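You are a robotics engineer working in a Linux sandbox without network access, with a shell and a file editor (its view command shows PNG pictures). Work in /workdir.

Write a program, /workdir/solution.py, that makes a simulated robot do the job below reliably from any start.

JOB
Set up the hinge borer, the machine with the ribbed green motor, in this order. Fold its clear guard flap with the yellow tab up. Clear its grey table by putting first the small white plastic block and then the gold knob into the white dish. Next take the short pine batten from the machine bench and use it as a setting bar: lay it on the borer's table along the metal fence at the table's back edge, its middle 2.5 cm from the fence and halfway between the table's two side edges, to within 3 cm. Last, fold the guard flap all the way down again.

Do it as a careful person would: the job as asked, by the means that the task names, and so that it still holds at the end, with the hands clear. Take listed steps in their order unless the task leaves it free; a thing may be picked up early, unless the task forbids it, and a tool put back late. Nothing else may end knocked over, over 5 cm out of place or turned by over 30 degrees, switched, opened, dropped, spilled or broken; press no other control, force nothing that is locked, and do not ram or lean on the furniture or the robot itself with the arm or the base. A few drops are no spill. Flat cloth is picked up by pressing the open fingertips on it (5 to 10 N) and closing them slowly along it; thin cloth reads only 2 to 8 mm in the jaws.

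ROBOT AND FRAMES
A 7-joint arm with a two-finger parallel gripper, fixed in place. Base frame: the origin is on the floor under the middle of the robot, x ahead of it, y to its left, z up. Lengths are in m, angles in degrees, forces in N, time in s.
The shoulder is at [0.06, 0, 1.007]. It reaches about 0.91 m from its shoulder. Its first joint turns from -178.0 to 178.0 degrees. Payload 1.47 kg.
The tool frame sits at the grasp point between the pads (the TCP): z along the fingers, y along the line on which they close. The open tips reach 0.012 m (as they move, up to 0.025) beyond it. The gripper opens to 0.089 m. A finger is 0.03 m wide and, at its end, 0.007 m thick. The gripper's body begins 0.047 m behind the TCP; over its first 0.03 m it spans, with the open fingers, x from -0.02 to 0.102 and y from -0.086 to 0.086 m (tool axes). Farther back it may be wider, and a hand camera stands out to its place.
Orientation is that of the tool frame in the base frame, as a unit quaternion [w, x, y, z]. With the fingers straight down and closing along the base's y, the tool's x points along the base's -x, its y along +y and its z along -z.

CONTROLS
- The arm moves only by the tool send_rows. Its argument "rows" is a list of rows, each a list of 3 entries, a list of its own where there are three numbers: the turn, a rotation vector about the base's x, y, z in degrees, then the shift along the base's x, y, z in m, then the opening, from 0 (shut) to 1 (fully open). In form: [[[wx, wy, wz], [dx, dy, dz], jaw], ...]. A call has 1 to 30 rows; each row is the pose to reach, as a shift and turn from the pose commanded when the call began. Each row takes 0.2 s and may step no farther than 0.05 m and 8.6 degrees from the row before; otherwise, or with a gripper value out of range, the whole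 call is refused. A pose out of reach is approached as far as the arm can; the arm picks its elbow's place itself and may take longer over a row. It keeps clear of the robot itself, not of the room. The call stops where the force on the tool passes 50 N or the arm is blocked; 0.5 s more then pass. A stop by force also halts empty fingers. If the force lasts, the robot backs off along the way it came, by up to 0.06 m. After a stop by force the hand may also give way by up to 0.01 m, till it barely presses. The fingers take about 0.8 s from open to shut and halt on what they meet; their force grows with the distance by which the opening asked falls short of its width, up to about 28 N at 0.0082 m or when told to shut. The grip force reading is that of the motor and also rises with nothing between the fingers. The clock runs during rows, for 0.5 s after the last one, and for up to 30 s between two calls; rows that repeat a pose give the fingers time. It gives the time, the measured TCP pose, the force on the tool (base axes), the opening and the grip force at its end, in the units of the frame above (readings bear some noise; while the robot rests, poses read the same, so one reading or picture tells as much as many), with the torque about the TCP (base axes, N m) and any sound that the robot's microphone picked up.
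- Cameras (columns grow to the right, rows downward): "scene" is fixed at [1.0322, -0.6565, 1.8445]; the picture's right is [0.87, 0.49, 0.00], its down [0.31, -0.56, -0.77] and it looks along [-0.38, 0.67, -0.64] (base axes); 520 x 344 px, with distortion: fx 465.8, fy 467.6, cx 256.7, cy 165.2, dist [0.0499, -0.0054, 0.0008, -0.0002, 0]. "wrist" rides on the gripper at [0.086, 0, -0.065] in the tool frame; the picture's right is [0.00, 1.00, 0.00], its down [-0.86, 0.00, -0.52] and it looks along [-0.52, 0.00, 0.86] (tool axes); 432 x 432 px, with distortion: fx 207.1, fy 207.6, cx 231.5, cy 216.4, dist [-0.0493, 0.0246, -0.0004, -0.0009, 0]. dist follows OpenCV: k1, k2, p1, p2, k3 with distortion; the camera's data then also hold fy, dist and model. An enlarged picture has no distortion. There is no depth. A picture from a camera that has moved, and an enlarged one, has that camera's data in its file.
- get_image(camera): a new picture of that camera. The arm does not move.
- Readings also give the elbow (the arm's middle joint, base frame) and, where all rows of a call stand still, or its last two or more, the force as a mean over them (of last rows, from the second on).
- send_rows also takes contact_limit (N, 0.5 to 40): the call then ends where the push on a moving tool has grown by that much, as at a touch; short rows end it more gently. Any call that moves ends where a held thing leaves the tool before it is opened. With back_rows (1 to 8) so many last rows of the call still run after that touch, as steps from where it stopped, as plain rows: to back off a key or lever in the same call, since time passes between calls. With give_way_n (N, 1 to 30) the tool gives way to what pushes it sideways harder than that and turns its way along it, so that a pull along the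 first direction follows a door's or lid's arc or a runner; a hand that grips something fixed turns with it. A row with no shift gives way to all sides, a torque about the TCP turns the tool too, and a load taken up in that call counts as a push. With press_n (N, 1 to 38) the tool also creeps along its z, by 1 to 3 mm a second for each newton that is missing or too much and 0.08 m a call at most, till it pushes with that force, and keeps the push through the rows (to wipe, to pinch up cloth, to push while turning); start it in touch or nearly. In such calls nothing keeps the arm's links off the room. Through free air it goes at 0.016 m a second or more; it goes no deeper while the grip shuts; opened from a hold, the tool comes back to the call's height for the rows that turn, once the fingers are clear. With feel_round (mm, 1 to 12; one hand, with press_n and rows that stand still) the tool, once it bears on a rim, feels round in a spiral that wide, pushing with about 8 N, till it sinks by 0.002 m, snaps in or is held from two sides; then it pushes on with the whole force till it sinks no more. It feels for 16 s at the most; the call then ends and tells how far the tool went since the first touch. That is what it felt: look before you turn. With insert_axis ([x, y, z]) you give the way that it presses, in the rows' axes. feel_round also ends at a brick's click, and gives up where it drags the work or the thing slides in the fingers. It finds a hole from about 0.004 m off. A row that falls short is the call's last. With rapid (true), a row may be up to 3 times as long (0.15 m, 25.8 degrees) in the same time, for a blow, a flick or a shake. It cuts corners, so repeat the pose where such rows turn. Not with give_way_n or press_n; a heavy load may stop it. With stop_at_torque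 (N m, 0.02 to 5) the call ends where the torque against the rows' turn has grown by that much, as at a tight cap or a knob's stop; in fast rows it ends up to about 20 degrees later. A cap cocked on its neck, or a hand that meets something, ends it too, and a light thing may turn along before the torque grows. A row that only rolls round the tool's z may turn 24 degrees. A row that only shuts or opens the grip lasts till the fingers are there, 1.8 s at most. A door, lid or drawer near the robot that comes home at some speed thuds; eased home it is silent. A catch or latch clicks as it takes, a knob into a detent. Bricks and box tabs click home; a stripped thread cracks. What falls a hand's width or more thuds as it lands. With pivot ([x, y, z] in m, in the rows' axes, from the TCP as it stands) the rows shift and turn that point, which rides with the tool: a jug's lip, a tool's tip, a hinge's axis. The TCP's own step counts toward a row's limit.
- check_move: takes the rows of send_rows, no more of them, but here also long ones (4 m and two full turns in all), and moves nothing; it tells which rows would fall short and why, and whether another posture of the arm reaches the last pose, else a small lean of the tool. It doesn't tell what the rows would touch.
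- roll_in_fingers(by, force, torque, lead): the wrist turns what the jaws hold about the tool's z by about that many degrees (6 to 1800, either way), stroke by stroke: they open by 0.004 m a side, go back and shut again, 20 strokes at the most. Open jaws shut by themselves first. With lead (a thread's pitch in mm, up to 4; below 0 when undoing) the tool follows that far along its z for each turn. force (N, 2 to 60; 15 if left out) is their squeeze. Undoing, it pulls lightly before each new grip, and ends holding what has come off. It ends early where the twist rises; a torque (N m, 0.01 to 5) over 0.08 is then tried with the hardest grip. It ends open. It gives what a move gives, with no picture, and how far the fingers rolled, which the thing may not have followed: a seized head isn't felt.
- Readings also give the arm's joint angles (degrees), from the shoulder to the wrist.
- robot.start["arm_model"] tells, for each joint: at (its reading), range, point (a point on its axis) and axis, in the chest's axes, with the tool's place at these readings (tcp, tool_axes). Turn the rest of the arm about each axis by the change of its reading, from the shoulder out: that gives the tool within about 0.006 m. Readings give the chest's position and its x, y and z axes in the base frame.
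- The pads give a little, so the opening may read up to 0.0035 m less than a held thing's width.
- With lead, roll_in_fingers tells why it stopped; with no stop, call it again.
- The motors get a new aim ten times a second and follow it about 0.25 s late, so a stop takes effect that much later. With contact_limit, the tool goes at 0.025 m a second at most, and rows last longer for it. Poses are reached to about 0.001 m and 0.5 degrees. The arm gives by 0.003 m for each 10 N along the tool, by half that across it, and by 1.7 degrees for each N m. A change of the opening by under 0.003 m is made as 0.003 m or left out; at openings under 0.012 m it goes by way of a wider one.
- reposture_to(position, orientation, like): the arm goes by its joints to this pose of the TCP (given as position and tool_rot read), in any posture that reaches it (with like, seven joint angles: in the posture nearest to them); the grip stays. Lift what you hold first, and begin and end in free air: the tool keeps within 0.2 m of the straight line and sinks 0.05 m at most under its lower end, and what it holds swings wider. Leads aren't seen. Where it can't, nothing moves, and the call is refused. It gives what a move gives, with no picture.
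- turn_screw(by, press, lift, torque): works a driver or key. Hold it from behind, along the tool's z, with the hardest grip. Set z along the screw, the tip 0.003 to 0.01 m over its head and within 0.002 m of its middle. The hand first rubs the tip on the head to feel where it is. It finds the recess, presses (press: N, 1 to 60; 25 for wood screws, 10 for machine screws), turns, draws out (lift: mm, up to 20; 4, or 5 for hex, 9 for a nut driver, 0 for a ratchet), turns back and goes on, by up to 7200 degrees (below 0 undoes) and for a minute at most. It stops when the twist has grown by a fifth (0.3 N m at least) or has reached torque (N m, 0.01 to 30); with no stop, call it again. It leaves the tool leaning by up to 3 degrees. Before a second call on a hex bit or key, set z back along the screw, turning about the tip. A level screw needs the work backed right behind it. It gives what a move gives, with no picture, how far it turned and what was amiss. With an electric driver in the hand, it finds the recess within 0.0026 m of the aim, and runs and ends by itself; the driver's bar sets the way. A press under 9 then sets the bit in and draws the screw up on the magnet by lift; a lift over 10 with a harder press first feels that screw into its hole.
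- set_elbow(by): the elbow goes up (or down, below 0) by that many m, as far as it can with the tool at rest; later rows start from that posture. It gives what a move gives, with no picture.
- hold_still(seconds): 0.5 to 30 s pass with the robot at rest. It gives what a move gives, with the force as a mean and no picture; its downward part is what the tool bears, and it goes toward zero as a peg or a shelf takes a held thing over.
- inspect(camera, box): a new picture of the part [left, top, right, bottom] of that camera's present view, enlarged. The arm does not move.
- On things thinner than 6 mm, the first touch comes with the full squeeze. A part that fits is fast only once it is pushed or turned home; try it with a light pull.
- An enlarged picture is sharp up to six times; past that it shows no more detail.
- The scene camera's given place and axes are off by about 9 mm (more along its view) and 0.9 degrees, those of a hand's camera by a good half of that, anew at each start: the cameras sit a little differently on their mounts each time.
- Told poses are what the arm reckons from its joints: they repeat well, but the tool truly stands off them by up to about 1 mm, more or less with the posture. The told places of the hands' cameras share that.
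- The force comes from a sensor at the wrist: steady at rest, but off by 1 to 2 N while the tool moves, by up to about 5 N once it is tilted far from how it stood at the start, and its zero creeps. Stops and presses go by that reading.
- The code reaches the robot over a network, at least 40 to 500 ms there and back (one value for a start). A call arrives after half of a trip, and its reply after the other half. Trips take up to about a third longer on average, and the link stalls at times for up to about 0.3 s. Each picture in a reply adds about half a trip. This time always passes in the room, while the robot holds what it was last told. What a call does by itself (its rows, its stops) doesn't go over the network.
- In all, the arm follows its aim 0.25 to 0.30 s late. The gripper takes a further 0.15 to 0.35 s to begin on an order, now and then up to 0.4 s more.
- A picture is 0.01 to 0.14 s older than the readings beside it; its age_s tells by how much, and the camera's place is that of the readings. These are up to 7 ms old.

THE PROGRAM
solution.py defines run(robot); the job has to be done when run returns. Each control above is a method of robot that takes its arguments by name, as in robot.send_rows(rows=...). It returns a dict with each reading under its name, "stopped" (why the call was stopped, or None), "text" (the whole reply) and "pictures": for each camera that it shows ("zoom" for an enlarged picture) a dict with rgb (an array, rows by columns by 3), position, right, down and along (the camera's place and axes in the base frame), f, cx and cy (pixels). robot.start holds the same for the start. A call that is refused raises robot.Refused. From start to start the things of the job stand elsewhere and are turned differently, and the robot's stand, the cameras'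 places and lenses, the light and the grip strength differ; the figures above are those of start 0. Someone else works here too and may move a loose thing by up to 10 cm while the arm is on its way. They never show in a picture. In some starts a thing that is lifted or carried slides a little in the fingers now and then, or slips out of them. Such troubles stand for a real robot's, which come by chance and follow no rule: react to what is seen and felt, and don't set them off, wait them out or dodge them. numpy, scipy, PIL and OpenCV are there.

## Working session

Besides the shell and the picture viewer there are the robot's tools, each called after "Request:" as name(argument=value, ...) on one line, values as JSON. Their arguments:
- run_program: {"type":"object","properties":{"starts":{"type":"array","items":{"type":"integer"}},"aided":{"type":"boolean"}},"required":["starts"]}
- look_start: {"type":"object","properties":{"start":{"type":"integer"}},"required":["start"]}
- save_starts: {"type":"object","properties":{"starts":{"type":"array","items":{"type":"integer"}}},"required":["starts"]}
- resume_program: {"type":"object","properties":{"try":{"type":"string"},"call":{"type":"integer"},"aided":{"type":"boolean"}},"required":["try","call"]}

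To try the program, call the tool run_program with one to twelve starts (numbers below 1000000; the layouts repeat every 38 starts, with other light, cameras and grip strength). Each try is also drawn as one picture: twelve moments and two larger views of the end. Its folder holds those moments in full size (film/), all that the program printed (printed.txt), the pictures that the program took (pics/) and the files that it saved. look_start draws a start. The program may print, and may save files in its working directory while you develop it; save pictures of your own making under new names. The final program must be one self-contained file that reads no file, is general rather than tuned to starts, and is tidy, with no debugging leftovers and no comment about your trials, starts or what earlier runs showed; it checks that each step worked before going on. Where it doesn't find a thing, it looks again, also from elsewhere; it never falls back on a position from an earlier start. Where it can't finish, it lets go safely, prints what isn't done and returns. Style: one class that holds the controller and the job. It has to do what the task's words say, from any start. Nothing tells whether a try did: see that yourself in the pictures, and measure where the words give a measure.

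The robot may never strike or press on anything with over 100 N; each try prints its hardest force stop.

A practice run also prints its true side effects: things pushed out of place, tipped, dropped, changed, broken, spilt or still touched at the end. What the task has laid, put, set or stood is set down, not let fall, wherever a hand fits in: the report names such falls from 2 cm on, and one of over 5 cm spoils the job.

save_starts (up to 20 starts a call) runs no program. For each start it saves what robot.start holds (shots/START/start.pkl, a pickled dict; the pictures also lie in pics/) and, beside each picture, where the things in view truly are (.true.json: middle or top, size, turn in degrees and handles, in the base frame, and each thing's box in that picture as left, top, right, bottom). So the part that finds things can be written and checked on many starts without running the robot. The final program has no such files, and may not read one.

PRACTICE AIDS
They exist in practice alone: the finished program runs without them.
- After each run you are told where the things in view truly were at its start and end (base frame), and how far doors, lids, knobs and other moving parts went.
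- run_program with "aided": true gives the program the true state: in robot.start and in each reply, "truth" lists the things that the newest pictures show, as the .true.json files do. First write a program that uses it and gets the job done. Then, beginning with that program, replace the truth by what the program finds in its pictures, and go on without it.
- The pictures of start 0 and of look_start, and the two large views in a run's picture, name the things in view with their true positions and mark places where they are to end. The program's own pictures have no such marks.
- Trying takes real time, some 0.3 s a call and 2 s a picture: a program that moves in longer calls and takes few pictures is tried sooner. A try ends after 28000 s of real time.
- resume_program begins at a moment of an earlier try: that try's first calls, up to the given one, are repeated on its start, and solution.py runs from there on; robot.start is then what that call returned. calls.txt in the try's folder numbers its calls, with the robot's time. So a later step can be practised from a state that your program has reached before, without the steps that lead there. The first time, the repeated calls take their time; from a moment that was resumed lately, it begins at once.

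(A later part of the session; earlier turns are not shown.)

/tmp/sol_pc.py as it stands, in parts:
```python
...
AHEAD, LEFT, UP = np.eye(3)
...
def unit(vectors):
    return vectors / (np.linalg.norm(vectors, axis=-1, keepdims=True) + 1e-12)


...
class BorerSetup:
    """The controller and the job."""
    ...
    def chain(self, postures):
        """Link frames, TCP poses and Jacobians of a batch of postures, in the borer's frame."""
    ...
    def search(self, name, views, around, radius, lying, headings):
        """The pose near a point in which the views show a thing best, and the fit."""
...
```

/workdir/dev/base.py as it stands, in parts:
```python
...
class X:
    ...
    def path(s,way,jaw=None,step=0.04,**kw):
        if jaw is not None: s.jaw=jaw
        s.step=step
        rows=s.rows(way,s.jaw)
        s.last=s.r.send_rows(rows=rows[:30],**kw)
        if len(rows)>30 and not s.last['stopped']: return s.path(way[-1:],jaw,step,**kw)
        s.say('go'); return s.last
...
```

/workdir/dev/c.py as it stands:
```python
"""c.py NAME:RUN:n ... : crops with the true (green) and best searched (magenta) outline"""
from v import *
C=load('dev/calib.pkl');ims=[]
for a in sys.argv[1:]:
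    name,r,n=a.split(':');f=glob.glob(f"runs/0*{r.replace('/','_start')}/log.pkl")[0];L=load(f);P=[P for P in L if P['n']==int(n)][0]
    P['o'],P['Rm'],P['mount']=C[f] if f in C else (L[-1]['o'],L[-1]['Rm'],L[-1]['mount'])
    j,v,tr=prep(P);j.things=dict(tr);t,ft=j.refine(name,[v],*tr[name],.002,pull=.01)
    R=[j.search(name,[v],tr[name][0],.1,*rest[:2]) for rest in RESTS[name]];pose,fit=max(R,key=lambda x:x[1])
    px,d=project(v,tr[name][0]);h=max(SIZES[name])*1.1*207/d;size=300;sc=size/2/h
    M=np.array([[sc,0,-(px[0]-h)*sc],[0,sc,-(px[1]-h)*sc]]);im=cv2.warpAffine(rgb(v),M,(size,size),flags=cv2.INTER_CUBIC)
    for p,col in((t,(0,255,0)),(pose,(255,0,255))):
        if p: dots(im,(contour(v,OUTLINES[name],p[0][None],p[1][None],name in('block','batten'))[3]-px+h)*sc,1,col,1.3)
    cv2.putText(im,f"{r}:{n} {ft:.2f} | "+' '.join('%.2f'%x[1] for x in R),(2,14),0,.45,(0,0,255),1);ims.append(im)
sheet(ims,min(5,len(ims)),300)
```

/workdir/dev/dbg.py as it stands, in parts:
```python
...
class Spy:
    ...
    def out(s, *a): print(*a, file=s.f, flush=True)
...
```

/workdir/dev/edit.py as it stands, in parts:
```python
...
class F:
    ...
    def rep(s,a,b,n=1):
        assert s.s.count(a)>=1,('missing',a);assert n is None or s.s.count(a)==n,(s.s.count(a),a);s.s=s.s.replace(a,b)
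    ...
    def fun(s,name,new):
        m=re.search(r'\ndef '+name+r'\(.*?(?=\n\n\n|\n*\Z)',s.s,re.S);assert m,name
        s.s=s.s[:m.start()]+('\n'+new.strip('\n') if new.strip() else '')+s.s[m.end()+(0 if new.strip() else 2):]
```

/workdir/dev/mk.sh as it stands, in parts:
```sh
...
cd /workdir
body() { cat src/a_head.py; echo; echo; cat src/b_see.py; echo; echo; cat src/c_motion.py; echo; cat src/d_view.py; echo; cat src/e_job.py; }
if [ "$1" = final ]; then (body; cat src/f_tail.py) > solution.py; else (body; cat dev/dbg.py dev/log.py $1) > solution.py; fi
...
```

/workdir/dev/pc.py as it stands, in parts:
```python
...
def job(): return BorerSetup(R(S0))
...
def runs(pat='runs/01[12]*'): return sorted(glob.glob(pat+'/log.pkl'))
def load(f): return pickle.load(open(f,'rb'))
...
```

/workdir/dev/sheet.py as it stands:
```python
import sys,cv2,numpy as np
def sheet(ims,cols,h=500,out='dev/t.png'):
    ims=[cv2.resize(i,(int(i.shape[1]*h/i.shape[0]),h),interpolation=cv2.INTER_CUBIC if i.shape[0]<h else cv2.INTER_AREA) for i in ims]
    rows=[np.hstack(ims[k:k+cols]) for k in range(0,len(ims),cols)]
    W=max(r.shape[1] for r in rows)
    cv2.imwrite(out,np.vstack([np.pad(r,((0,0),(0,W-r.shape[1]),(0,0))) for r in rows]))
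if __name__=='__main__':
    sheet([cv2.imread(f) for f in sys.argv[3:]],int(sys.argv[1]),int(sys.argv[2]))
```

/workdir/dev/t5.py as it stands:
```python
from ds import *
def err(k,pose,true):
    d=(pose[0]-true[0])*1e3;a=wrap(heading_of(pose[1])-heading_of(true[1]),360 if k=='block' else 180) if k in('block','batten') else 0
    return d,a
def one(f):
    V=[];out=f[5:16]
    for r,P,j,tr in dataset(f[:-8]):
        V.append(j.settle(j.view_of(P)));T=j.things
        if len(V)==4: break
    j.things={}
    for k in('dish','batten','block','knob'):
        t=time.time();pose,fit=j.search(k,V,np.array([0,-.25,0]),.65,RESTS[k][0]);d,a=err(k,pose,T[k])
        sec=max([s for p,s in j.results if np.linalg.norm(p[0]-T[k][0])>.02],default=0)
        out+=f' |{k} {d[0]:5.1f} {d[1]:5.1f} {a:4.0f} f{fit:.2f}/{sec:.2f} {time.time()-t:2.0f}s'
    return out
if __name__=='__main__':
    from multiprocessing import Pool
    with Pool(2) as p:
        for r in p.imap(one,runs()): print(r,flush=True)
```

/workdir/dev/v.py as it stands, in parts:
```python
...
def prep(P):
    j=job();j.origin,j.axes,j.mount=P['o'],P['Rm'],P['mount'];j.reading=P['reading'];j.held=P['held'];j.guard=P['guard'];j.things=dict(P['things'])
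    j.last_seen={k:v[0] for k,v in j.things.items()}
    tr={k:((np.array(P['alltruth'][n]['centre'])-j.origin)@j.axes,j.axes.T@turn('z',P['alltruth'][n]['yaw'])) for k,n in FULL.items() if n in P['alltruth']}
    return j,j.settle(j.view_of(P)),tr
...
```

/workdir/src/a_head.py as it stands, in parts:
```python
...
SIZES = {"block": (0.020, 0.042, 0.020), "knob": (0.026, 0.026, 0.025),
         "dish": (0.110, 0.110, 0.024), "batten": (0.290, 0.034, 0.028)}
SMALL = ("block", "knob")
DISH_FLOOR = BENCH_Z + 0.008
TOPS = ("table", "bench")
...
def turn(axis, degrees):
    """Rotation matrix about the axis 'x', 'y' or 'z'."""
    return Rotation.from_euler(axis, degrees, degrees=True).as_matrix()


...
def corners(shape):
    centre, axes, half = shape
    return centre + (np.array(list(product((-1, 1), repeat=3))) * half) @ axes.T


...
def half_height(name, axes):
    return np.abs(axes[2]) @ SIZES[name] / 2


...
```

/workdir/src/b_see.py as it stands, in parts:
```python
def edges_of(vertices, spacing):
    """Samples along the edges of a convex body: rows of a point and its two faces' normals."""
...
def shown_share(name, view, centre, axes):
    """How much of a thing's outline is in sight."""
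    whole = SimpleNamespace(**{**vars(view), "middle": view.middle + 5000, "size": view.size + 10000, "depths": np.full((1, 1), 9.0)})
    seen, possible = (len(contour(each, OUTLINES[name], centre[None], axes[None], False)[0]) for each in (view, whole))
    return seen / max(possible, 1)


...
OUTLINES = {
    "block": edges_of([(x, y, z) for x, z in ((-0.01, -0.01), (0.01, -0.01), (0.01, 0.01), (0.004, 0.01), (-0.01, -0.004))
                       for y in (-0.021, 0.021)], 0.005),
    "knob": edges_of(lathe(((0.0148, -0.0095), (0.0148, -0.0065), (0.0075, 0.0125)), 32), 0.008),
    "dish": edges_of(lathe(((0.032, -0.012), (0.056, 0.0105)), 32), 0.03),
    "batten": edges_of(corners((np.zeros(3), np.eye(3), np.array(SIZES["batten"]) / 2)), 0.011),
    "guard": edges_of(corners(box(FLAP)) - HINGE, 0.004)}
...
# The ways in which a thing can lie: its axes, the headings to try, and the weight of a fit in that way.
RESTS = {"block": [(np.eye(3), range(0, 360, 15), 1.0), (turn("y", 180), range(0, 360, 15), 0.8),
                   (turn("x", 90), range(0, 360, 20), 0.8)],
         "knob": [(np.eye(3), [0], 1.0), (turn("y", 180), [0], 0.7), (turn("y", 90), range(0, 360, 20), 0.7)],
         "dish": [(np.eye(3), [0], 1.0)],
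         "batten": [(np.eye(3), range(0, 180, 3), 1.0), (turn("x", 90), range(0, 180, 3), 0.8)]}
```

View /workdir/runs/018_start105/film.png

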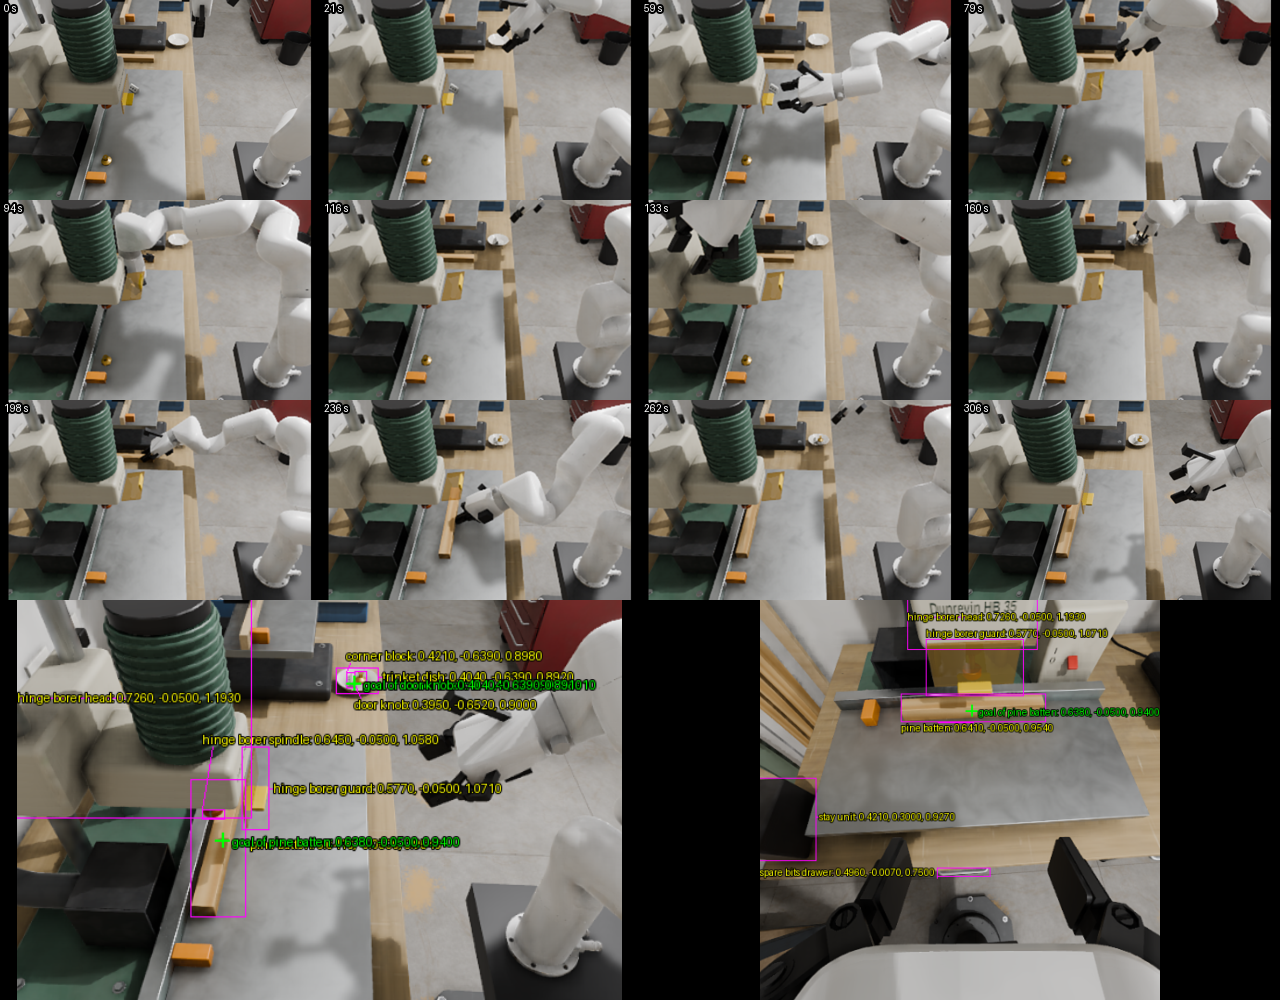

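```bash
cd /workdir; export OMP_NUM_THREADS=1 OPENBLAS_NUM_THREADS=1; cat > dev/t13.py <<'E'
from pc import *
import re
j=job();Q=[];D=[];N=[]
for f in glob.glob('runs/01[1-9]*/moves.txt'):
    for l in open(f):
        m=re.match(r'(\d+) (repo) .* q (\[.*?\]) ([\d.]*)',l)
        if m: Q.append(eval(m[3]));D.append(float(m[4]) if m[4] else -1);N.append(f[5:-10]+':'+m[1])
Q+=[[-93,-70,39,131,78,86,-57],[-90,-68,40,131,76,83,-56]];D+=[99,99];N+=['goal']*2
Q=np.array(Q,float);D=np.array(D)
links,pl,tl,_=j.chain(Q)
def at(k,p): return links[k][0]@np.array(p)+links[k][1]-j.shoulder
E=at(2,(0.1125,0,0.293));W=at(4,(0.035,0,0.6355));u=unit(W)
e=unit(E-u*(E*u).sum(1,keepdims=True));r=unit(UP-u*u[:,2:])
sw=np.degrees(np.arctan2((np.cross(r,e)*u).sum(1),(r*e).sum(1)))
print(len(Q),(D>8).mean(),(D>15).mean())
for i in np.argsort(-np.abs(sw))[:25]: print(N[i],Q[i].astype(int),D[i],round(sw[i]),E[i],W[i])
print('low elbow')
for i in np.argsort(E[:,2])[:25]: print(N[i],Q[i].astype(int),D[i],round(sw[i]),E[i],W[i])
E
python3 dev/t13.py
```

```text
1773 0.05414551607445008 0.02030456852791878
013_start42:17 [ -8 -59   0  47  11  61 148] 1.7 -180 [-0.22  0.03  0.2 ] [-0.37  0.05  0.51]
013_start42:18 [  1 -46   0  66  42  82 144] 0.5 -180 [-0.17 -0.    0.24] [-0.13 -0.    0.59]
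013_start42:7 [ 78 -50  -1  64  90 125 137] 2.2 177 [-0.04 -0.19  0.23] [-0.03 -0.18  0.58]
013_start42:16 [ 20 -59  10  50  27  74 145] 1.1 -165 [-0.21 -0.07  0.2 ] [-0.35 -0.08  0.52]
013_start42:15 [ 48 -59  20  52  42  88 141] 0.3 -150 [-0.16 -0.16  0.19] [-0.3  -0.2   0.51]
013_start42:14 [ 77 -58  32  55  56 101 138] 1.9 -131 [-0.08 -0.21  0.19] [-0.23 -0.3   0.5 ]
013_start42:8 [108 -53  28  63  90 126 135] 1.7 -127 [ 0.04 -0.2   0.21] [-0.07 -0.28  0.54]
012_start40:4 [ 106  -78  -35   90  -67  119 -124] 3.4 125 [ 0.11 -0.26  0.1 ] [ 0.3  -0.22  0.39]
013_start42:13 [105 -58  42  57  72 114 134] 0.9 -118 [ 0.03 -0.23  0.19] [-0.1  -0.38  0.48]
013_start42:6 [ 47 -48 -29  64  91 124 139] 2.6 118 [-0.11 -0.15  0.23] [-0.01 -0.25  0.56]
012_start40:2 [ 107  -69  -48   67  -89  132 -136] 5.1 114 [ 0.11 -0.24  0.14] [ 0.35 -0.29  0.39]
012_start40:5 [ 104  -72  -31  113  -61  118 -126] 13.9 106 [ 0.09 -0.25  0.13] [ 0.23 -0.06  0.4 ]
013_start42:10 [141 -63  57  58  85 127 133] 1.9 -105 [ 0.17 -0.19  0.16] [ 0.16 -0.45  0.39]
013_start42:12 [133 -58  53  60  86 127 130] 1.8 -104 [ 0.13 -0.2   0.18] [ 0.06 -0.43  0.44]
012_start40:1 [  93  -51  -42   67  -57  135 -142] 2.6 104 [ 0.05 -0.2   0.21] [ 0.24 -0.22  0.51]
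014_start80:39 [-106  -72   31  116   31   66   62] 6.4 -103 [0.1  0.25 0.13] [0.22 0.04 0.39]
013_start48:84 [ 97 -86 -71  74 -69  83  -1] 1.7 103 [ 0.08 -0.28  0.04] [ 0.39 -0.41  0.15]
013_start42:9 [139 -55  56  62  89 126 133] 1.7 -98 [ 0.14 -0.18  0.19] [ 0.07 -0.41  0.45]
014_start80:36 [-109  -80   63  115   42   74   38] 4.8 -94 [0.14 0.25 0.07] [0.39 0.06 0.21]
018_start98:41 [ 31 -82 -63 125 -74  62   8] 3.0 93 [-0.22 -0.19  0.06] [ 0.06 -0.36  0.19]
013_start48:83 [ 83 -77 -75  95 -73  76  19] 1.4 90 [ 0.02 -0.29  0.08] [ 0.35 -0.35  0.18]
013_start48:94 [ 93 -74 -77  81 -67  85   8] 0.4 89 [ 0.07 -0.28  0.09] [ 0.39 -0.36  0.2 ]
016_start95:104 [ 54 -68 -76  69 -27 108 -68] 0.4 88 [-0.12 -0.25  0.12] [ 0.02 -0.54  0.26]
014_start79:122 [ 34 -71 -54 117 -60  76   9] 2.9 88 [-0.2  -0.18  0.12] [ 0.08 -0.33  0.29]
018_start98:24 [ 87 -75 -70 108 -46  77 140] 1.0 88 [ 0.03 -0.28  0.09] [ 0.37 -0.24  0.2 ]
low elbow
013_start48:84 [ 97 -86 -71  74 -69  83  -1] 1.7 103 [ 0.08 -0.28  0.04] [ 0.39 -0.41  0.15]
016_start94:103 [  45  -83  -73  142 -120   63   -8] 0.4 87 [-0.17 -0.24  0.05] [ 0.18 -0.26  0.1 ]
016_start94:104 [  24  -84  -65  153 -119   55   63] 3.1 86 [-0.24 -0.16  0.05] [ 0.09 -0.23  0.12]
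017_start89:157 [-122  -79   86  110  104   32   49] 2.5 -83 [0.2  0.22 0.06] [ 0.47 -0.01  0.07]
018_start98:41 [ 31 -82 -63 125 -74  62   8] 3.0 93 [-0.22 -0.19  0.06] [ 0.06 -0.36  0.19]
016_start96:122 [  24  -81  -66  153 -118   53   64] 2.9 82 [-0.24 -0.16  0.07] [ 0.1  -0.23  0.11]
016_start96:121 [  42  -79  -74  141 -119   59   -6] 0.3 82 [-0.18 -0.23  0.07] [ 0.17 -0.27  0.1 ]
017_start89:158 [-117  -77   81  122  110   36   -3] 3.0 -82 [0.17 0.23 0.07] [ 0.41 -0.03  0.1 ]
014_start80:36 [-109  -80   63  115   42   74   38] 4.8 -94 [0.14 0.25 0.07] [0.39 0.06 0.21]
017_start89:159 [-112  -77   76  135  117   41  -54] 2.7 -81 [0.15 0.24 0.08] [ 0.35 -0.05  0.11]
013_start48:83 [ 83 -77 -75  95 -73  76  19] 1.4 90 [ 0.02 -0.29  0.08] [ 0.35 -0.35  0.18]
013_start48:58 [  80  -76  -78  144 -132   48  112] 1.4 78 [ 0.   -0.29  0.08] [ 0.3  -0.1   0.08]
013_start60:105 [ 77 -81 -45 147 -70  86 -39] 4.3 86 [-0.03 -0.28  0.08] [ 0.21 -0.06  0.22]
014_start81:108 [-84 -80  50 151  87  78  27] 5.2 -82 [0.01 0.29 0.08] [0.22 0.02 0.19]
014_start81:117 [-100  -77   69  139  104   55   19] 1.9 -82 [0.1  0.27 0.08] [0.32 0.   0.14]
014_start80:19 [-100  -76   74  149  139   27  -73] 8.4 -78 [0.1  0.27 0.08] [ 0.28 -0.03  0.09]
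013_start48:94 [ 93 -74 -77  81 -67  85   8] 0.4 89 [ 0.07 -0.28  0.09] [ 0.39 -0.36  0.2 ]
018_start98:24 [ 87 -75 -70 108 -46  77 140] 1.0 88 [ 0.03 -0.28  0.09] [ 0.37 -0.24  0.2 ]
013_start48:95 [112 -70 -91  50 -51  92 -11] 0.8 80 [ 0.15 -0.24  0.1 ] [ 0.45 -0.4   0.19]
012_start40:4 [ 106  -78  -35   90  -67  119 -124] 3.4 125 [ 0.11 -0.26  0.1 ] [ 0.3  -0.22  0.39]
018_start98:42 [ 10 -72 -73 142 -65  27  -1] 13.5 75 [-0.26 -0.1   0.11] [ 0.02 -0.31  0.11]
013_start48:19 [  74  -72  -70  150 -143   46   87] 1.3 73 [-0.03 -0.28  0.11] [ 0.26 -0.08  0.11]
016_start96:126 [ 13 -71 -70 140 -94  52  42] 0.1 75 [-0.25 -0.11  0.11] [ 0.03 -0.31  0.13]
016_start90:58 [  -6   66   86   98 -132   85  129] 3.4 69 [0.27 0.02 0.12] [0.35 0.37 0.11]
014_start83:57 [-42  63 -69  83  18  29  51] 1.3 -57 [ 0.17 -0.22  0.12] [ 0.08 -0.55  0.06]
```

```bash
cd /workdir; export OMP_NUM_THREADS=1 OPENBLAS_NUM_THREADS=1; for s in 97 102; do echo == $s; python3 - <<E
import re
last=0
for l in open('runs/018_start$s/moves.txt'):
    m=re.match(r'(\d+) ',l)
    if m: last=int(m[1])
    elif re.search('recognise|find|NOROUTE|TOOK|VIEW False',l) and (last<72 if $s==102 else last<50): print(last,l[3:110].rstrip())
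E
done
```

```text
== 97
6 NOROUTE
6 VIEW False h-11/p20/r171
11 recognise dish 3 0.65 NONE None
11 recognise batten 3 0.65 [ -88. -332.  894.] h0 up[0. 0. 1.] err[-1.9 -0.3  0. ] 0 tilt0 fit 0.51 shown 0.58
11 recognise block 3 0.29 [ -62. -152.  950.] h158 up[0. 0. 1.] err[-1.2 -0.1  0. ] 0 tilt0 fit 0.91 shown 1.0
11 recognise knob 3 0.29 [  5.  21. 952.] h0 up[0. 0. 1.] err[-1.9 -0.4  0.5] -46 tilt0 fit 1.01 shown 1.00
22 find ['dish']
27 recognise dish 1 0.13 NONE None
31 recognise dish 1 0.13 NONE None
33 recognise dish 1 0.13 NONE None
35 recognise dish 1 0.13 NONE None
35 recognise dish 4 0.13 NONE None
== 102
15 recognise dish 4 0.65 [-151. -514.  892.] h0 up[0. 0. 1.] err[-0.3 -0.6  0. ] -49 tilt0 fit 0.62 shown 0.28
15 recognise batten 4 0.65 [  14. -366.  894.] h180 up[0. 0. 1.] err[-1.   0.4  0. ] -0 tilt0 fit 0.38 shown 0
15 recognise block 4 0.29 NONE None
15 recognise knob 4 0.29 [-16.  68. 952.] h0 up[0. 0. 1.] err[-1.4  0.2  0.5] 77 tilt0 fit 0.84 shown 1.00
27 find ['block']
31 recognise block 1 0.13 NONE None
33 recognise block 1 0.13 NONE None
35 recognise block 1 0.13 NONE None
38 recognise block 1 0.13 NONE None
38 recognise block 4 0.13 NONE None
55 recognise block 4 0.9 NONE None
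58 recognise block 1 0.13 NONE None
60 recognise block 1 0.13 NONE None
62 recognise block 1 0.13 NONE None
66 recognise block 1 0.13 NONE None
66 recognise block 4 0.13 NONE None
```

```bash
cd /workdir; export OMP_NUM_THREADS=1 OPENBLAS_NUM_THREADS=1; python3 - <<'E'
import pickle
for s in (97,102):
    L=pickle.load(open(f'/workdir/runs/018_start{s}/log.pkl','rb'));print([P['n'] for P in L if P['n']<90])
E
sed -n 1,14p runs/018_start97/moves.txt | sed -E 's/ F \[[^]]*\]//' | cut -c1-135;  grep -B6 -A3 -E '^126 ' runs/018_start97/moves.txt | sed -E 's/ F \[[^]]*\]//' | cut -c1-135
```

```text
[8, 10, 12, 23, 24, 28, 32, 34, 36, 41, 47, 53, 55, 56, 58, 61, 63, 68, 73, 79, 81, 87]
[3, 9, 14, 16, 28, 29, 32, 34, 36, 39, 44, 49, 54, 56, 57, 59, 61, 63, 67, 72, 74, 76, 78, 79, 82, 84, 89]
1 repo t4 [-0.2002 -0.0538  1.1903] z [ 0.06  0.1  -0.99] op 0.0889 0.1 q [54, -18, -18, 98, 1, 97, -78] 0.2   
2 repo t6 [-0.1604 -0.1162  1.1701] z [ 0.13  0.14 -0.98] op 0.0889 0.1 q [50, -11, -24, 96, 6, 90, -22] 4.4   
3 repo t9 [-0.1361 -0.1915  1.1517] z [ 0.22  0.12 -0.97] op 0.0889 0.0 q [46, -5, -30, 95, 10, 82, 34] 8.1   
4 repo t11 [-0.1297 -0.2758  1.1368] z [ 0.3   0.03 -0.95] op 0.0889 0.0 q [38, 0, -32, 93, 13, 75, 91] 11.9   
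5 repo t13 [-0.1333 -0.3187  1.1322] z [ 0.32 -0.03 -0.95] op 0.0889 0.1 q [36, 3, -33, 92, 14, 71, 120] 11.2   
6 repo t14 [-0.1359 -0.3396  1.1311] z [ 0.33 -0.06 -0.94] op 0.0889 0.1 q [35, 4, -34, 92, 14, 69, 134] 11.1   
## NOROUTE
## VIEW False h-11/p20/r171
7 send t17 [-0.1396 -0.0965  1.186 ] z [ 0.34  0.13 -0.93] op 0.0889 0.0 q [44, -18, -16, 104, 8, 76, 140]    
## VIEW True h22/p21/r-180
## measure 2 0.72 (array([ 1. , -6.5]), np.float64(-0.34)) [ 0.4732 -0.7    -0.1506] [  0.7927   3.8812 -10.214 ]
9 send t24 [-0.1629  0.1455  1.1597] z [ 0.67 -0.19 -0.72] op 0.0889 0.0 q [72, -32, 2, 130, -36, 54, 60]    
## VIEW True h-16/p44/r-0
## measure 3 0.8 (array([-1.2,  0.3]), np.float64(0.05)) [-0.21    0.1512 -0.5479] [-2.0958 -2.9664 -5.6918]
## find ['batten']
121 repo t298 [-0.0622  0.1899  1.029 ] z [ 0.82  0.24 -0.52] op 0.0 22.9 q [74, -7, 0, 145, 34, -20, 73] 3.9   
122 repo t300 [-0.0597  0.2121  1.0669] z [ 0.81  0.33 -0.48] op 0.0 23.1 q [81, -10, -11, 144, 11, -16, 76] 6.5   
123 repo t302 [-0.0715  0.2163  1.0797] z [ 0.79  0.37 -0.48] op 0.0 22.6 q [76, -13, -13, 144, -16, -13, 84] 8.8   
124 repo t303 [-0.0827  0.2068  1.0778] z [ 0.78  0.36 -0.51] op 0.0 22.4 q [76, -16, -14, 146, -23, -10, 77] 19.3   
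125 repo t305 [-0.0886  0.1998  1.0767] z [ 0.78  0.34 -0.52] op 0.0 22.8 q [74, -18, -13, 147, -26, -8, 72] 14.0   
126 repo t306 [-0.0917  0.1955  1.0772] z [ 0.78  0.33 -0.53] op 0.0 22.9 q [72, -19, -12, 147, -28, -8, 70] 9.7   
## NOROUTE
## VIEW False h23/p58/r49
127 send t309 [-0.094  -0.      1.0605] z [ 0.86  0.   -0.51] op 0.0 23.0 q [34, -23, -4, 151, -62, -13, 53]    
```

```bash
cd /workdir; export OMP_NUM_THREADS=1 OPENBLAS_NUM_THREADS=1; python3 dev/c.py block:18/102:3 block:18/102:9 block:18/102:14 block:18/102:16 block:18/102:32 block:18/102:44 block:18/102:49 block:18/102:54 block:18/102:56 block:18/102:72 block:18/102:74 block:18/102:76 block:18/102:78 block:18/102:79 block:18/102:82; python3 - <<E
import re
last=0
for l in open('runs/018_start102/moves.txt'):
    m=re.match(r'(\d+) ',l)
    if m: last=int(m[1])
    elif re.search('recognise|find|NOROUTE|TOOK|VIEW False',l) and 66<last<140: print(last,l[3:130].rstrip())
E
```

```text
77 recognise block 4 0.9 [  10. -210.  950.] h172 up[0. 0. 1.] err[-0.3 -0.2  0. ] -0 tilt0 fit 0.63 shown 1.00
77 recognise block 1 0.13 [  11. -210.  950.] h172 up[0. 0. 1.] err[-0.  -0.2  0. ] -0 tilt0 fit 0.71 shown 1.00
81 recognise block 1 0.12 [  10. -209.  950.] h172 up[0. 0. 1.] err[-1.   0.5  0. ] -0 tilt0 fit 0.78 shown 1.00
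83 recognise block 1 0.12 [   9. -209.  950.] h172 up[0. 0. 1.] err[-1.5  0.7  0. ] 0 tilt0 fit 0.86 shown 1.00
86 TOOK True
88 recognise dish 1 0.12 [-152. -512.  892.] h0 up[0. 0. 1.] err[-1.5  1.2  0. ] -49 tilt0 fit 0.65 shown 0.66
93 find ['block']
93 recognise block 1 0.13 [-163. -505.  898.] h138 up[-0. -0.  1.] err[-0.8  0.7  0. ] -0 tilt0 fit 0.86 shown 1.00
100 recognise knob 1 0.12 [-15.  68. 952.] h0 up[0. 0. 1.] err[-0.6  0.2  0.5] 77 tilt0 fit 0.98 shown 1.00
102 recognise knob 1 0.12 [-15.  68. 952.] h0 up[0. 0. 1.] err[-0.7  0.6  0.5] 77 tilt0 fit 0.91 shown 1.00
105 TOOK True
108 recognise dish 1 0.12 [-151. -514.  892.] h0 up[0. 0. 1.] err[ 2.4 -1.4  0. ] -50 tilt0 fit 0.65 shown 0.91
108 recognise block 1 0.12 [-161. -505.  898.] h136 up[-0. -0.  1.] err[0.7 0.2 0. ] -2 tilt0 fit 0.55 shown 1.00
113 find ['knob']
113 recognise knob 1 0.13 [-139. -526.  900.] h34 up[-0. -0.  1.] err[ 1.3 -1.1  0.5] 70 tilt0 fit 1.13 shown 1.00
118 recognise batten 1 0.12 [  14. -367.  894.] h180 up[0. 0. 1.] err[-0.8 -0.4  0. ] -0 tilt0 fit 0.30 shown 0.57
120 recognise batten 1 0.12 NONE None
122 TOOK False
122 find ['batten']
125 recognise batten 1 0.13 [  14. -366.  894.] h-180 up[0. 0. 1.] err[-1.   0.1  0. ] 0 tilt0 fit 0.48 shown 1.00
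128 recognise batten 1 0.12 [  14. -366.  894.] h-180 up[0. 0. 1.] err[-1.   0.1  0. ] 0 tilt0 fit 0.29 shown 0.55
130 recognise batten 1 0.12 NONE None
133 TOOK True
138 find ['batten']
138 recognise batten 1 0.13 [-114.   -0.  954.] h90 up[0. 0. 1.] err[-0.5  1.5  0. ] -0 tilt0 fit 0.27 shown 0.41
```

View /workdir/dev/t.png

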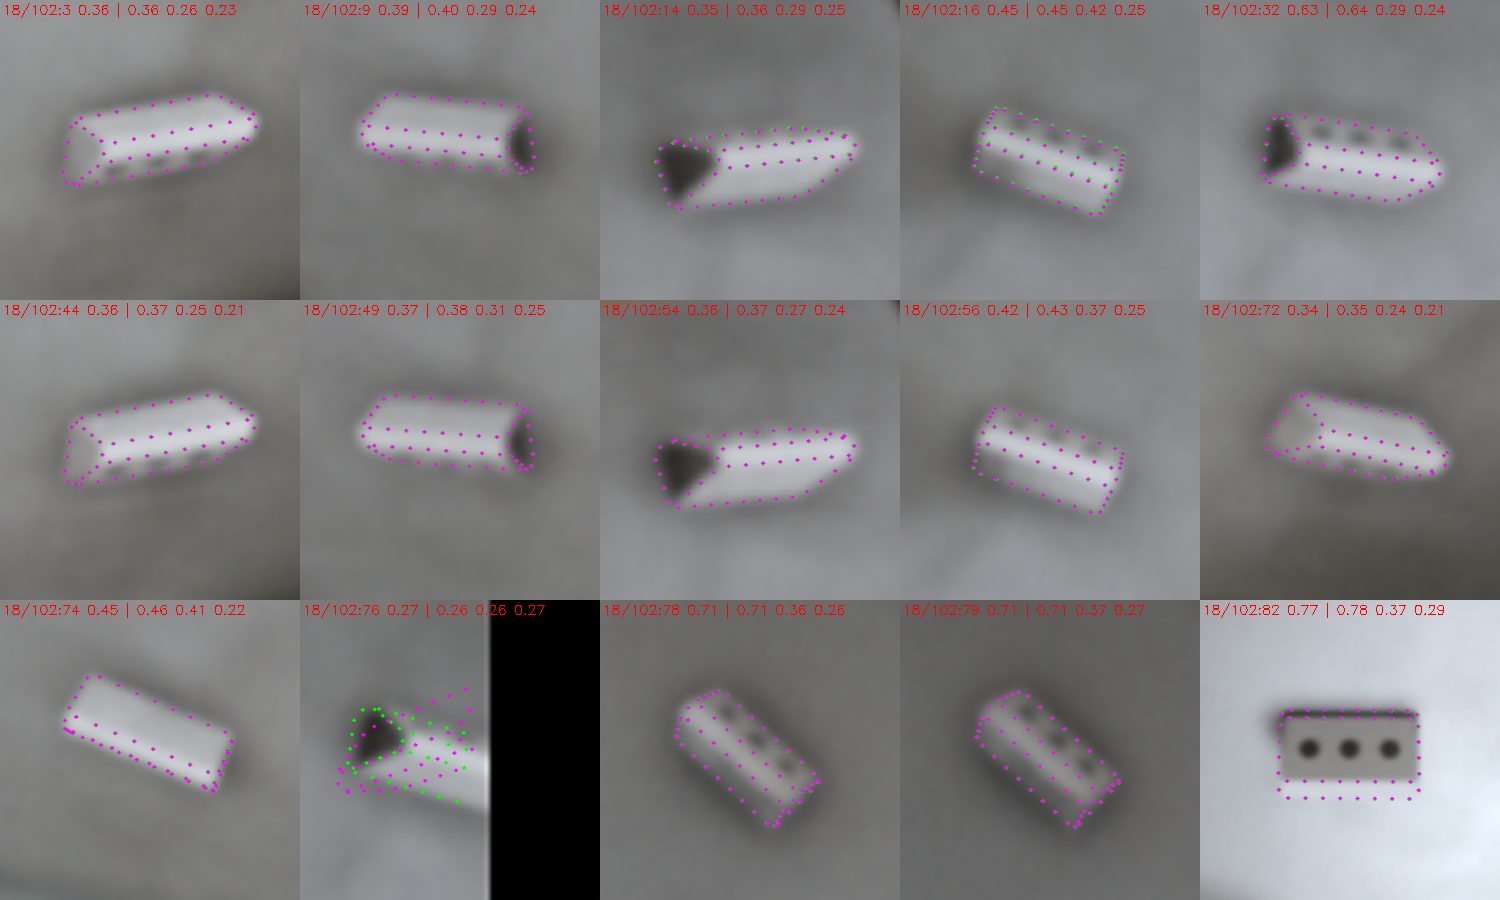

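```bash
cd /workdir; export OMP_NUM_THREADS=1 OPENBLAS_NUM_THREADS=1; python3 - <<'E'
import pickle,glob,collections
C=collections.defaultdict(set)
for f in sorted(glob.glob('runs/0*/log.pkl')):
    try: L=pickle.load(open(f,'rb'))
    except Exception as e: continue
    for P in L:
        if P.get('held'): continue
        for t in P.get('truth') or []:
            if t['name'] in('corner block','door knob','pine batten') and t['tilt']>3: C[(t['name'],round(t['tilt']/5)*5,round(t['centre'][2],3))].add(f[5:-8].replace('_start','/'))
for k in sorted(C): print(k,sorted(C[k]))
E
cat dev/t8.py | head -30
```

```text
('corner block', 90, 0.898) ['018/98']
('corner block', 90, 0.95) ['018/98']
('corner block', 135, 0.892) ['018/99']
('door knob', 10, 0.903) ['014/83']
('door knob', 20, 0.904) ['013/42']
('door knob', 25, 0.905) ['014/76']
('door knob', 90, 0.953) ['016/89']
"""recognise from one view with right and displaced priors"""
from v import *
from t5 import err
C=load('dev/calib.pkl')
def one(f):
    rng=np.random.default_rng(0);out=[];L=load(f)
    for i,P in enumerate(L):
        if P['cam']!='wrist' or P['n']==0 or not P['truth']: continue
        if f in C: P['o'],P['Rm'],P['mount']=C[f]
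        else: P['o'],P['Rm'],P['mount']=L[-1]['o'],L[-1]['Rm'],L[-1]['mount']
        if len(L)>26 and i>22 and i%4: continue
        j,v,tr=prep(P);T={t['name']:t for t in P['truth']}
        for k,pose in tr.items():
            if FULL[k] not in T or abs(T[FULL[k]]['tilt'])>5 or (j.held and j.held[0]==k): continue
            ray=pose[0]-v.eye;sh=shown_share(k,v,*pose)
            if sh<(.3 if k=='batten' else .5) or np.linalg.norm(ray)>min(.36,-ray[2]/.35): continue
            if rng.random()>(.35 if k in('batten','dish') else .6): continue
            for mode in('same','moved'):
                j.things=dict(tr)
                for t in range(50):
                    c=pose[0]+(turn('z',rng.uniform(0,360))[:,0]*rng.uniform(.03,.1) if mode=='moved' else np.r_[rng.normal(0,.0015,2),0])
                    h,al=j.heights_at(k,np.array([c,pose[0]]))
                    if al[0] and abs(h[0]-h[1])<.012: break
                else: continue
                j.things[k]=(c,turn('z',rng.uniform(-20,20)*(mode=='moved'))@pose[1]);j.last_seen[k]=c
                p=j.recognise(k,[v],.13)
                out.append(dict(r=f[5:-8],n=P['n'],k=k,mode=mode,sh=sh,steep=-unit(ray)[2],e=None if p is None else np.linalg.norm(p[0]-pose[0])*1e3,up=None if p is None else p[1][2,2],z=pose[0][2]))
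    return out
if __name__=='__main__':
    from multiprocessing import Pool
```

```bash
cd /workdir; export OMP_NUM_THREADS=1 OPENBLAS_NUM_THREADS=1; cat dev/edit.py; grep -n "half_height\|levelled" src/*.py | cut -c1-170
```

```text
import re
class F:
    def __init__(s,p): s.p=p;s.s=open(p).read()
    def __enter__(s): return s
    def __exit__(s,*a):
        if a[0] is None: open(s.p,'w').write(s.s)
    def rep(s,a,b,n=1):
        assert s.s.count(a)>=1,('missing',a);assert n is None or s.s.count(a)==n,(s.s.count(a),a);s.s=s.s.replace(a,b)
    def sub(s,name,new):
        m=re.search(r'    def '+name+r'\(.*?(?=\n    def |\n    @|\n    # -----|\n\n\ndef |\Z)',s.s,re.S);assert m,name
        s.s=s.s[:m.start()]+(new.strip('\n')+'\n' if new.strip() else '')+s.s[m.end()+(0 if new.strip() else 1):]
    def fun(s,name,new):
        m=re.search(r'\ndef '+name+r'\(.*?(?=\n\n\n|\n*\Z)',s.s,re.S);assert m,name
        s.s=s.s[:m.start()]+('\n'+new.strip('\n') if new.strip() else '')+s.s[m.end()+(0 if new.strip() else 2):]
src/a_head.py:155:def half_height(name, axes):
src/a_head.py:159:def levelled(axes):
src/d_view.py:104:            heights[outside.max(1) < 0] = centre[2] + half_height("batten", axes)
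src/d_view.py:114:        axes = levelled(axes)
src/d_view.py:115:        return np.append(centre[:2], self.heights_at(name, centre[None])[0][0] + half_height(name, axes)), axes
src/d_view.py:140:        places = np.c_[spots, floors + half_height(name, lying)][allowed]
src/e_job.py:45:        return self.things[name][0][2] - half_height(name, self.things[name][1])
src/e_job.py:266:            press = (centre + spot + half_height(name, axes) * UP - lowest, tool)
src/e_job.py:420:        high = TABLE_Z + 0.018 + half_height("batten", axes)
```

```bash
cd /workdir; export OMP_NUM_THREADS=1 OPENBLAS_NUM_THREADS=1; cp -r src dev/src_bak18; cat > /tmp/p1.py <<'E'
import sys;sys.path.insert(0,'dev')
from edit import F
with F('src/a_head.py') as f:
    f.rep('SMALL = ("block", "knob")\n','''# The corners on which things stand: the block is a wedge, the others count as boxes.
BODIES = {name: np.array(list(product((-0.5, 0.5), repeat=3))) * size for name, size in SIZES.items()}
BODIES["block"] = np.array([(x, y, z) for x, z in ((-0.01, -0.01), (0.01, -0.01), (0.01, 0.01), (0.004, 0.01), (-0.01, -0.004))
                            for y in (-0.021, 0.021)])
SMALL = ("block", "knob")
''')
    f.fun('half_height','''def depth_of(name, axes):
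    """How far a thing reaches below its middle."""
    return (BODIES[name] @ -axes[2]).max()''')
    f.fun('levelled','''def uprighting(direction):
    """The least rotation that makes a direction point up."""
    return Rotation.align_vectors([UP], [direction])[0].as_matrix()


def levelled(name, axes):
    """The axes of a thing after it has dropped onto its lowest face."""
    normals = ConvexHull(BODIES[name]).equations[:, :3] @ axes.T
    return uprighting(-normals[np.argmin(normals[:, 2])]) @ axes''')
with F('src/b_see.py') as f:
    f.rep('''edges_of([(x, y, z) for x, z in ((-0.01, -0.01), (0.01, -0.01), (0.01, 0.01), (0.004, 0.01), (-0.01, -0.004))
                       for y in (-0.021, 0.021)], 0.005)''','edges_of(BODIES["block"], 0.005)')
    f.rep('edges_of(corners((np.zeros(3), np.eye(3), np.array(SIZES["batten"]) / 2)), 0.011)','edges_of(BODIES["batten"], 0.011)')
    f.rep('(turn("y", 180), range(0, 360, 15), 0.8),\n','(turn("y", -135), range(0, 180, 15), 0.8),\n')
with F('src/d_view.py') as f:
    f.rep('half_height','depth_of',None);f.rep('levelled(axes)','levelled(name, axes)')
with F('src/e_job.py') as f:
    f.rep('spot + half_height(name, axes)','spot + depth_of(name, -axes)');f.rep('half_height','depth_of',None)
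E
python3 /tmp/p1.py; cat > dev/t14.py <<'E'
"""true and best false fits over the survey views"""
from v import *
C=load('dev/calib.pkl')
def one(f):
    L=load(f);out=[]
    o=C[f] if f in C else (L[-1]['o'],L[-1]['Rm'],L[-1]['mount'])
    S=[P for P in L if P['cam']=='wrist' and P['n']>0 and not P['things']][:4]
    if len(S)<3: return []
    V=[]
    for P in S:
        P['o'],P['Rm'],P['mount']=o;j,v,tr=prep(P);V.append(v)
    j.things={k:tr[k] for k in('dish','batten') if k in tr}
    for k in SMALL:
        if k not in tr: continue
        def seen(p): return sum(shown_share(k,v,*p) for v in V)
        t,ft=j.search(k,V,tr[k][0],.012,*RESTS[k][0][:2]);r=[f[5:-8],k,(ft,seen(t) if t else 0)]
        h0=BorerSetup.heights_at
        def masked(name,spots):
            h,a=h0(j,name,spots);return h,a&(np.linalg.norm(spots[:,:2]-tr[k][0][:2],axis=1)>.04)
        j.heights_at=masked
        for rest in RESTS[k]:
            p,ff=j.search(k,V,np.array([0,-.25,0]),.65,*rest[:2]);r.append((ff,seen(p) if p else 0,p[0][:2] if p else None))
        del j.heights_at;out.append(r)
    return out
if __name__=='__main__':
    from multiprocessing import Pool
    t0=time.time();R_=sum(Pool(2).map(one,runs(sys.argv[1]),1),[]);pickle.dump(R_,open('/tmp/t14.pkl','wb'));print(time.time()-t0)
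E
timeout 570 python3 dev/t14.py 'runs/01[468]*'; cat > /tmp/s.py <<'E'
import pickle,numpy as np
R=pickle.load(open('/tmp/t14.pkl','rb'))
for k in('block','knob'):
    T=np.array([r[2] for r in R if r[1]==k]);print(k,len(T),'true lowest',T[np.argsort(T[:,0])[:8]].round(2).tolist())
    for i in range(3):
        F=[r[3+i] for r in R if r[1]==k];F.sort(key=lambda x:-x[0]);print(' false rest',i,[(round(a,2),round(b,1),c.round(2).tolist()) for a,b,c in F[:5]],'multi',[round(a,2) for a,b,c in F if b>1.8][:4])
E
python3 /tmp/s.py | sed 's/np.float64//g'
```

```text
339.1418581008911
block 31 true lowest [[0.39, 4.0], [0.48, 2.53], [0.57, 3.7], [0.7, 2.0], [0.78, 3.0], [0.81, 3.0], [0.82, 3.6], [0.82, 2.0]]
 false rest 0 [((0.4), 1.0, [-0.23, -0.01]), ((0.37), 0.8, [-0.25, -0.32]), ((0.35), 0.6, [0.47, -0.87]), ((0.34), 0.5, [0.47, -0.86]), ((0.34), 0.8, [0.47, -0.88])] multi [(0.28), (0.28), (0.27), (0.26)]
 false rest 1 [((0.32), 0.9, [0.47, -0.74]), ((0.32), 1.0, [0.47, -0.35]), ((0.31), 1.0, [0.46, -0.69]), ((0.31), 1.0, [0.47, -0.75]), ((0.31), 0.7, [0.47, -0.34])] multi [(0.27), (0.27), (0.24)]
 false rest 2 [((0.57), 0.7, [-0.24, 0.28]), ((0.5), 0.7, [0.44, -0.86]), ((0.44), 0.3, [0.45, -0.85]), ((0.43), 0.4, [0.46, -0.85]), ((0.4), 0.5, [0.44, -0.04])] multi [(0.35), (0.34), (0.3), (0.3)]
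knob 31 true lowest [[0.15, 1.02], [0.47, 1.0], [0.57, 2.7], [0.66, 2.17], [0.71, 1.55], [0.75, 2.3], [0.75, 2.2], [0.75, 1.55]]
 false rest 0 [((0.21), 0.4, [0.42, 0.03]), ((0.19), 0.4, [0.0, 0.32]), ((0.18), 0.5, [0.35, -0.64]), ((0.17), 0.2, [0.09, -0.79]), ((0.17), 0.1, [0.42, -0.01])] multi []
 false rest 1 [((0.22), 0.3, [0.42, 0.04]), ((0.19), 1.0, [0.41, -0.48]), ((0.18), 0.3, [0.39, -0.71]), ((0.17), 0.1, [0.42, 0.04]), ((0.17), 0.1, [0.42, 0.04])] multi []
 false rest 2 [((0.35), 1.9, [-0.02, -0.32]), ((0.35), 2.0, [-0.01, -0.32]), ((0.31), 1.6, [-0.12, -0.33]), ((0.29), 1.5, [0.21, -0.33]), ((0.28), 1.2, [-0.06, -0.3])] multi [(0.35), (0.35), (0.25), (0.24)]
```

```bash
cd /workdir; export OMP_NUM_THREADS=1 OPENBLAS_NUM_THREADS=1; grep -n -B6 -A32 '## LOST' runs/018_start98/moves.txt | grep -v ' repo ' | sed -E 's/ F \[[^]]*\]//; s/ q \[[^]]*\]//' | cut -c1-170; python3 - <<'E'
import pickle
L=pickle.load(open('/workdir/runs/018_start98/log.pkl','rb'))
for P in L:
    t=[t for t in P['truth'] if t['name']=='corner block']
    if 25<P['n']<75: print(P['n'],t and ((t[0]['centre']-P['o'])@P['Rm']).round(3),end='; ')
E
```

```text
43-31 send t91 [-0.0887 -0.1737  1.0405] z [ 0.37  0.45 -0.82] op 0.0308 0.0   stopped in row 5: the held thing left the tool; the commande 
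44-## find ['dish']
45-34 send t95 [-0.2445 -0.4068  1.0609] z [ 0.35 -0.43 -0.83] op 0.0 19.9    
46-## VIEW True h-51/p34/r0
47-## recognise dish 1 0.13 [-176. -490.  892.] h0 up[0. 0. 1.] err[ 1.1 -0.4  0. ] 72 tilt0 fit 0.65 shown 1.00
48-36 send t98 [-0.1788 -0.4864  0.9605] z [ 0.35 -0.43 -0.83] op 0.0 20.1    
49:## LOST
50-## find ['block']
51-38 send t100 [-0.2643 -0.4519  1.119 ] z [ 0.5  -0.25 -0.83] op 0.0 20.1    
52-39 send t102 [-0.2646 -0.4522  1.119 ] z [ 0.5  -0.25 -0.83] op 0.0887 0.0    
53-## VIEW True h-26/p34/r-0
54-## recognise block 1 0.13 NONE None
57-## VIEW True h-26/p59/r0
58-## recognise block 1 0.13 NONE None
59-44 send t110 [-0.3034 -0.4989  1.0978] z [ 0.69 -0.01 -0.72] op 0.0887 0.0    
60-## VIEW True h-1/p44/r0
61-## recognise block 1 0.13 NONE None
62-46 send t114 [-0.1995 -0.3683  1.097 ] z [ 0.17 -0.68 -0.72] op 0.0887 0.1    
63-## VIEW True h-76/p44/r0
64-## recognise block 1 0.13 NONE None
65-## recognise block 4 0.13 NONE None
66-48 send t126 [-0.1418 -0.3607  1.1356] z [ 0.34 -0.11 -0.93] op 0.0887 0.1    
67-## VIEW True h-18/p21/r180
72-## VIEW True h-6/p6/r177
77-## VIEW True h-15/p44/r-0
78-60 send t141 [-0.1644 -0.1869  1.1599] z [ 0.68  0.15 -0.72] op 0.0887 0.0    
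79-## VIEW True h13/p44/r0
80-## recognise block 4 0.9 [-28. -72. 950.] h102 up[0. 0. 1.] err[ 0.7 -0.4  0. ] -1 tilt90 fit 0.85 shown 1.00
81-## recognise block 1 0.13 [-28. -71. 950.] h102 up[0. 0. 1.] err[0.7 0.1 0. ] -1 tilt90 fit 0.99 shown 1.00
27 [-0.03  -0.047  0.95 ]; 32 [-0.029 -0.071  0.95 ]; 33 [-0.029 -0.071  0.95 ]; 35 [-0.029 -0.071  0.95 ]; 37 [-0.029 -0.071  0.95 ]; 40 [-0.029 -0.071  0.95 ]; 43 [-0.029 -0.071  0.95 ]; 45 [-0.029 -0.071  0.95 ]; 47 [-0.029 -0.071  0.95 ]; 49 [-0.029 -0.071  0.95 ]; 54 [-0.029 -0.071  0.95 ]; 59 [-0.029 -0.071  0.95 ]; 61 [-0.029 -0.071  0.95 ]; 62 [-0.029 -0.071  0.95 ]; 68 [-0.029 -0.071  0.95 ]; 70 [-0.029 -0.071  0.95 ]; 
```

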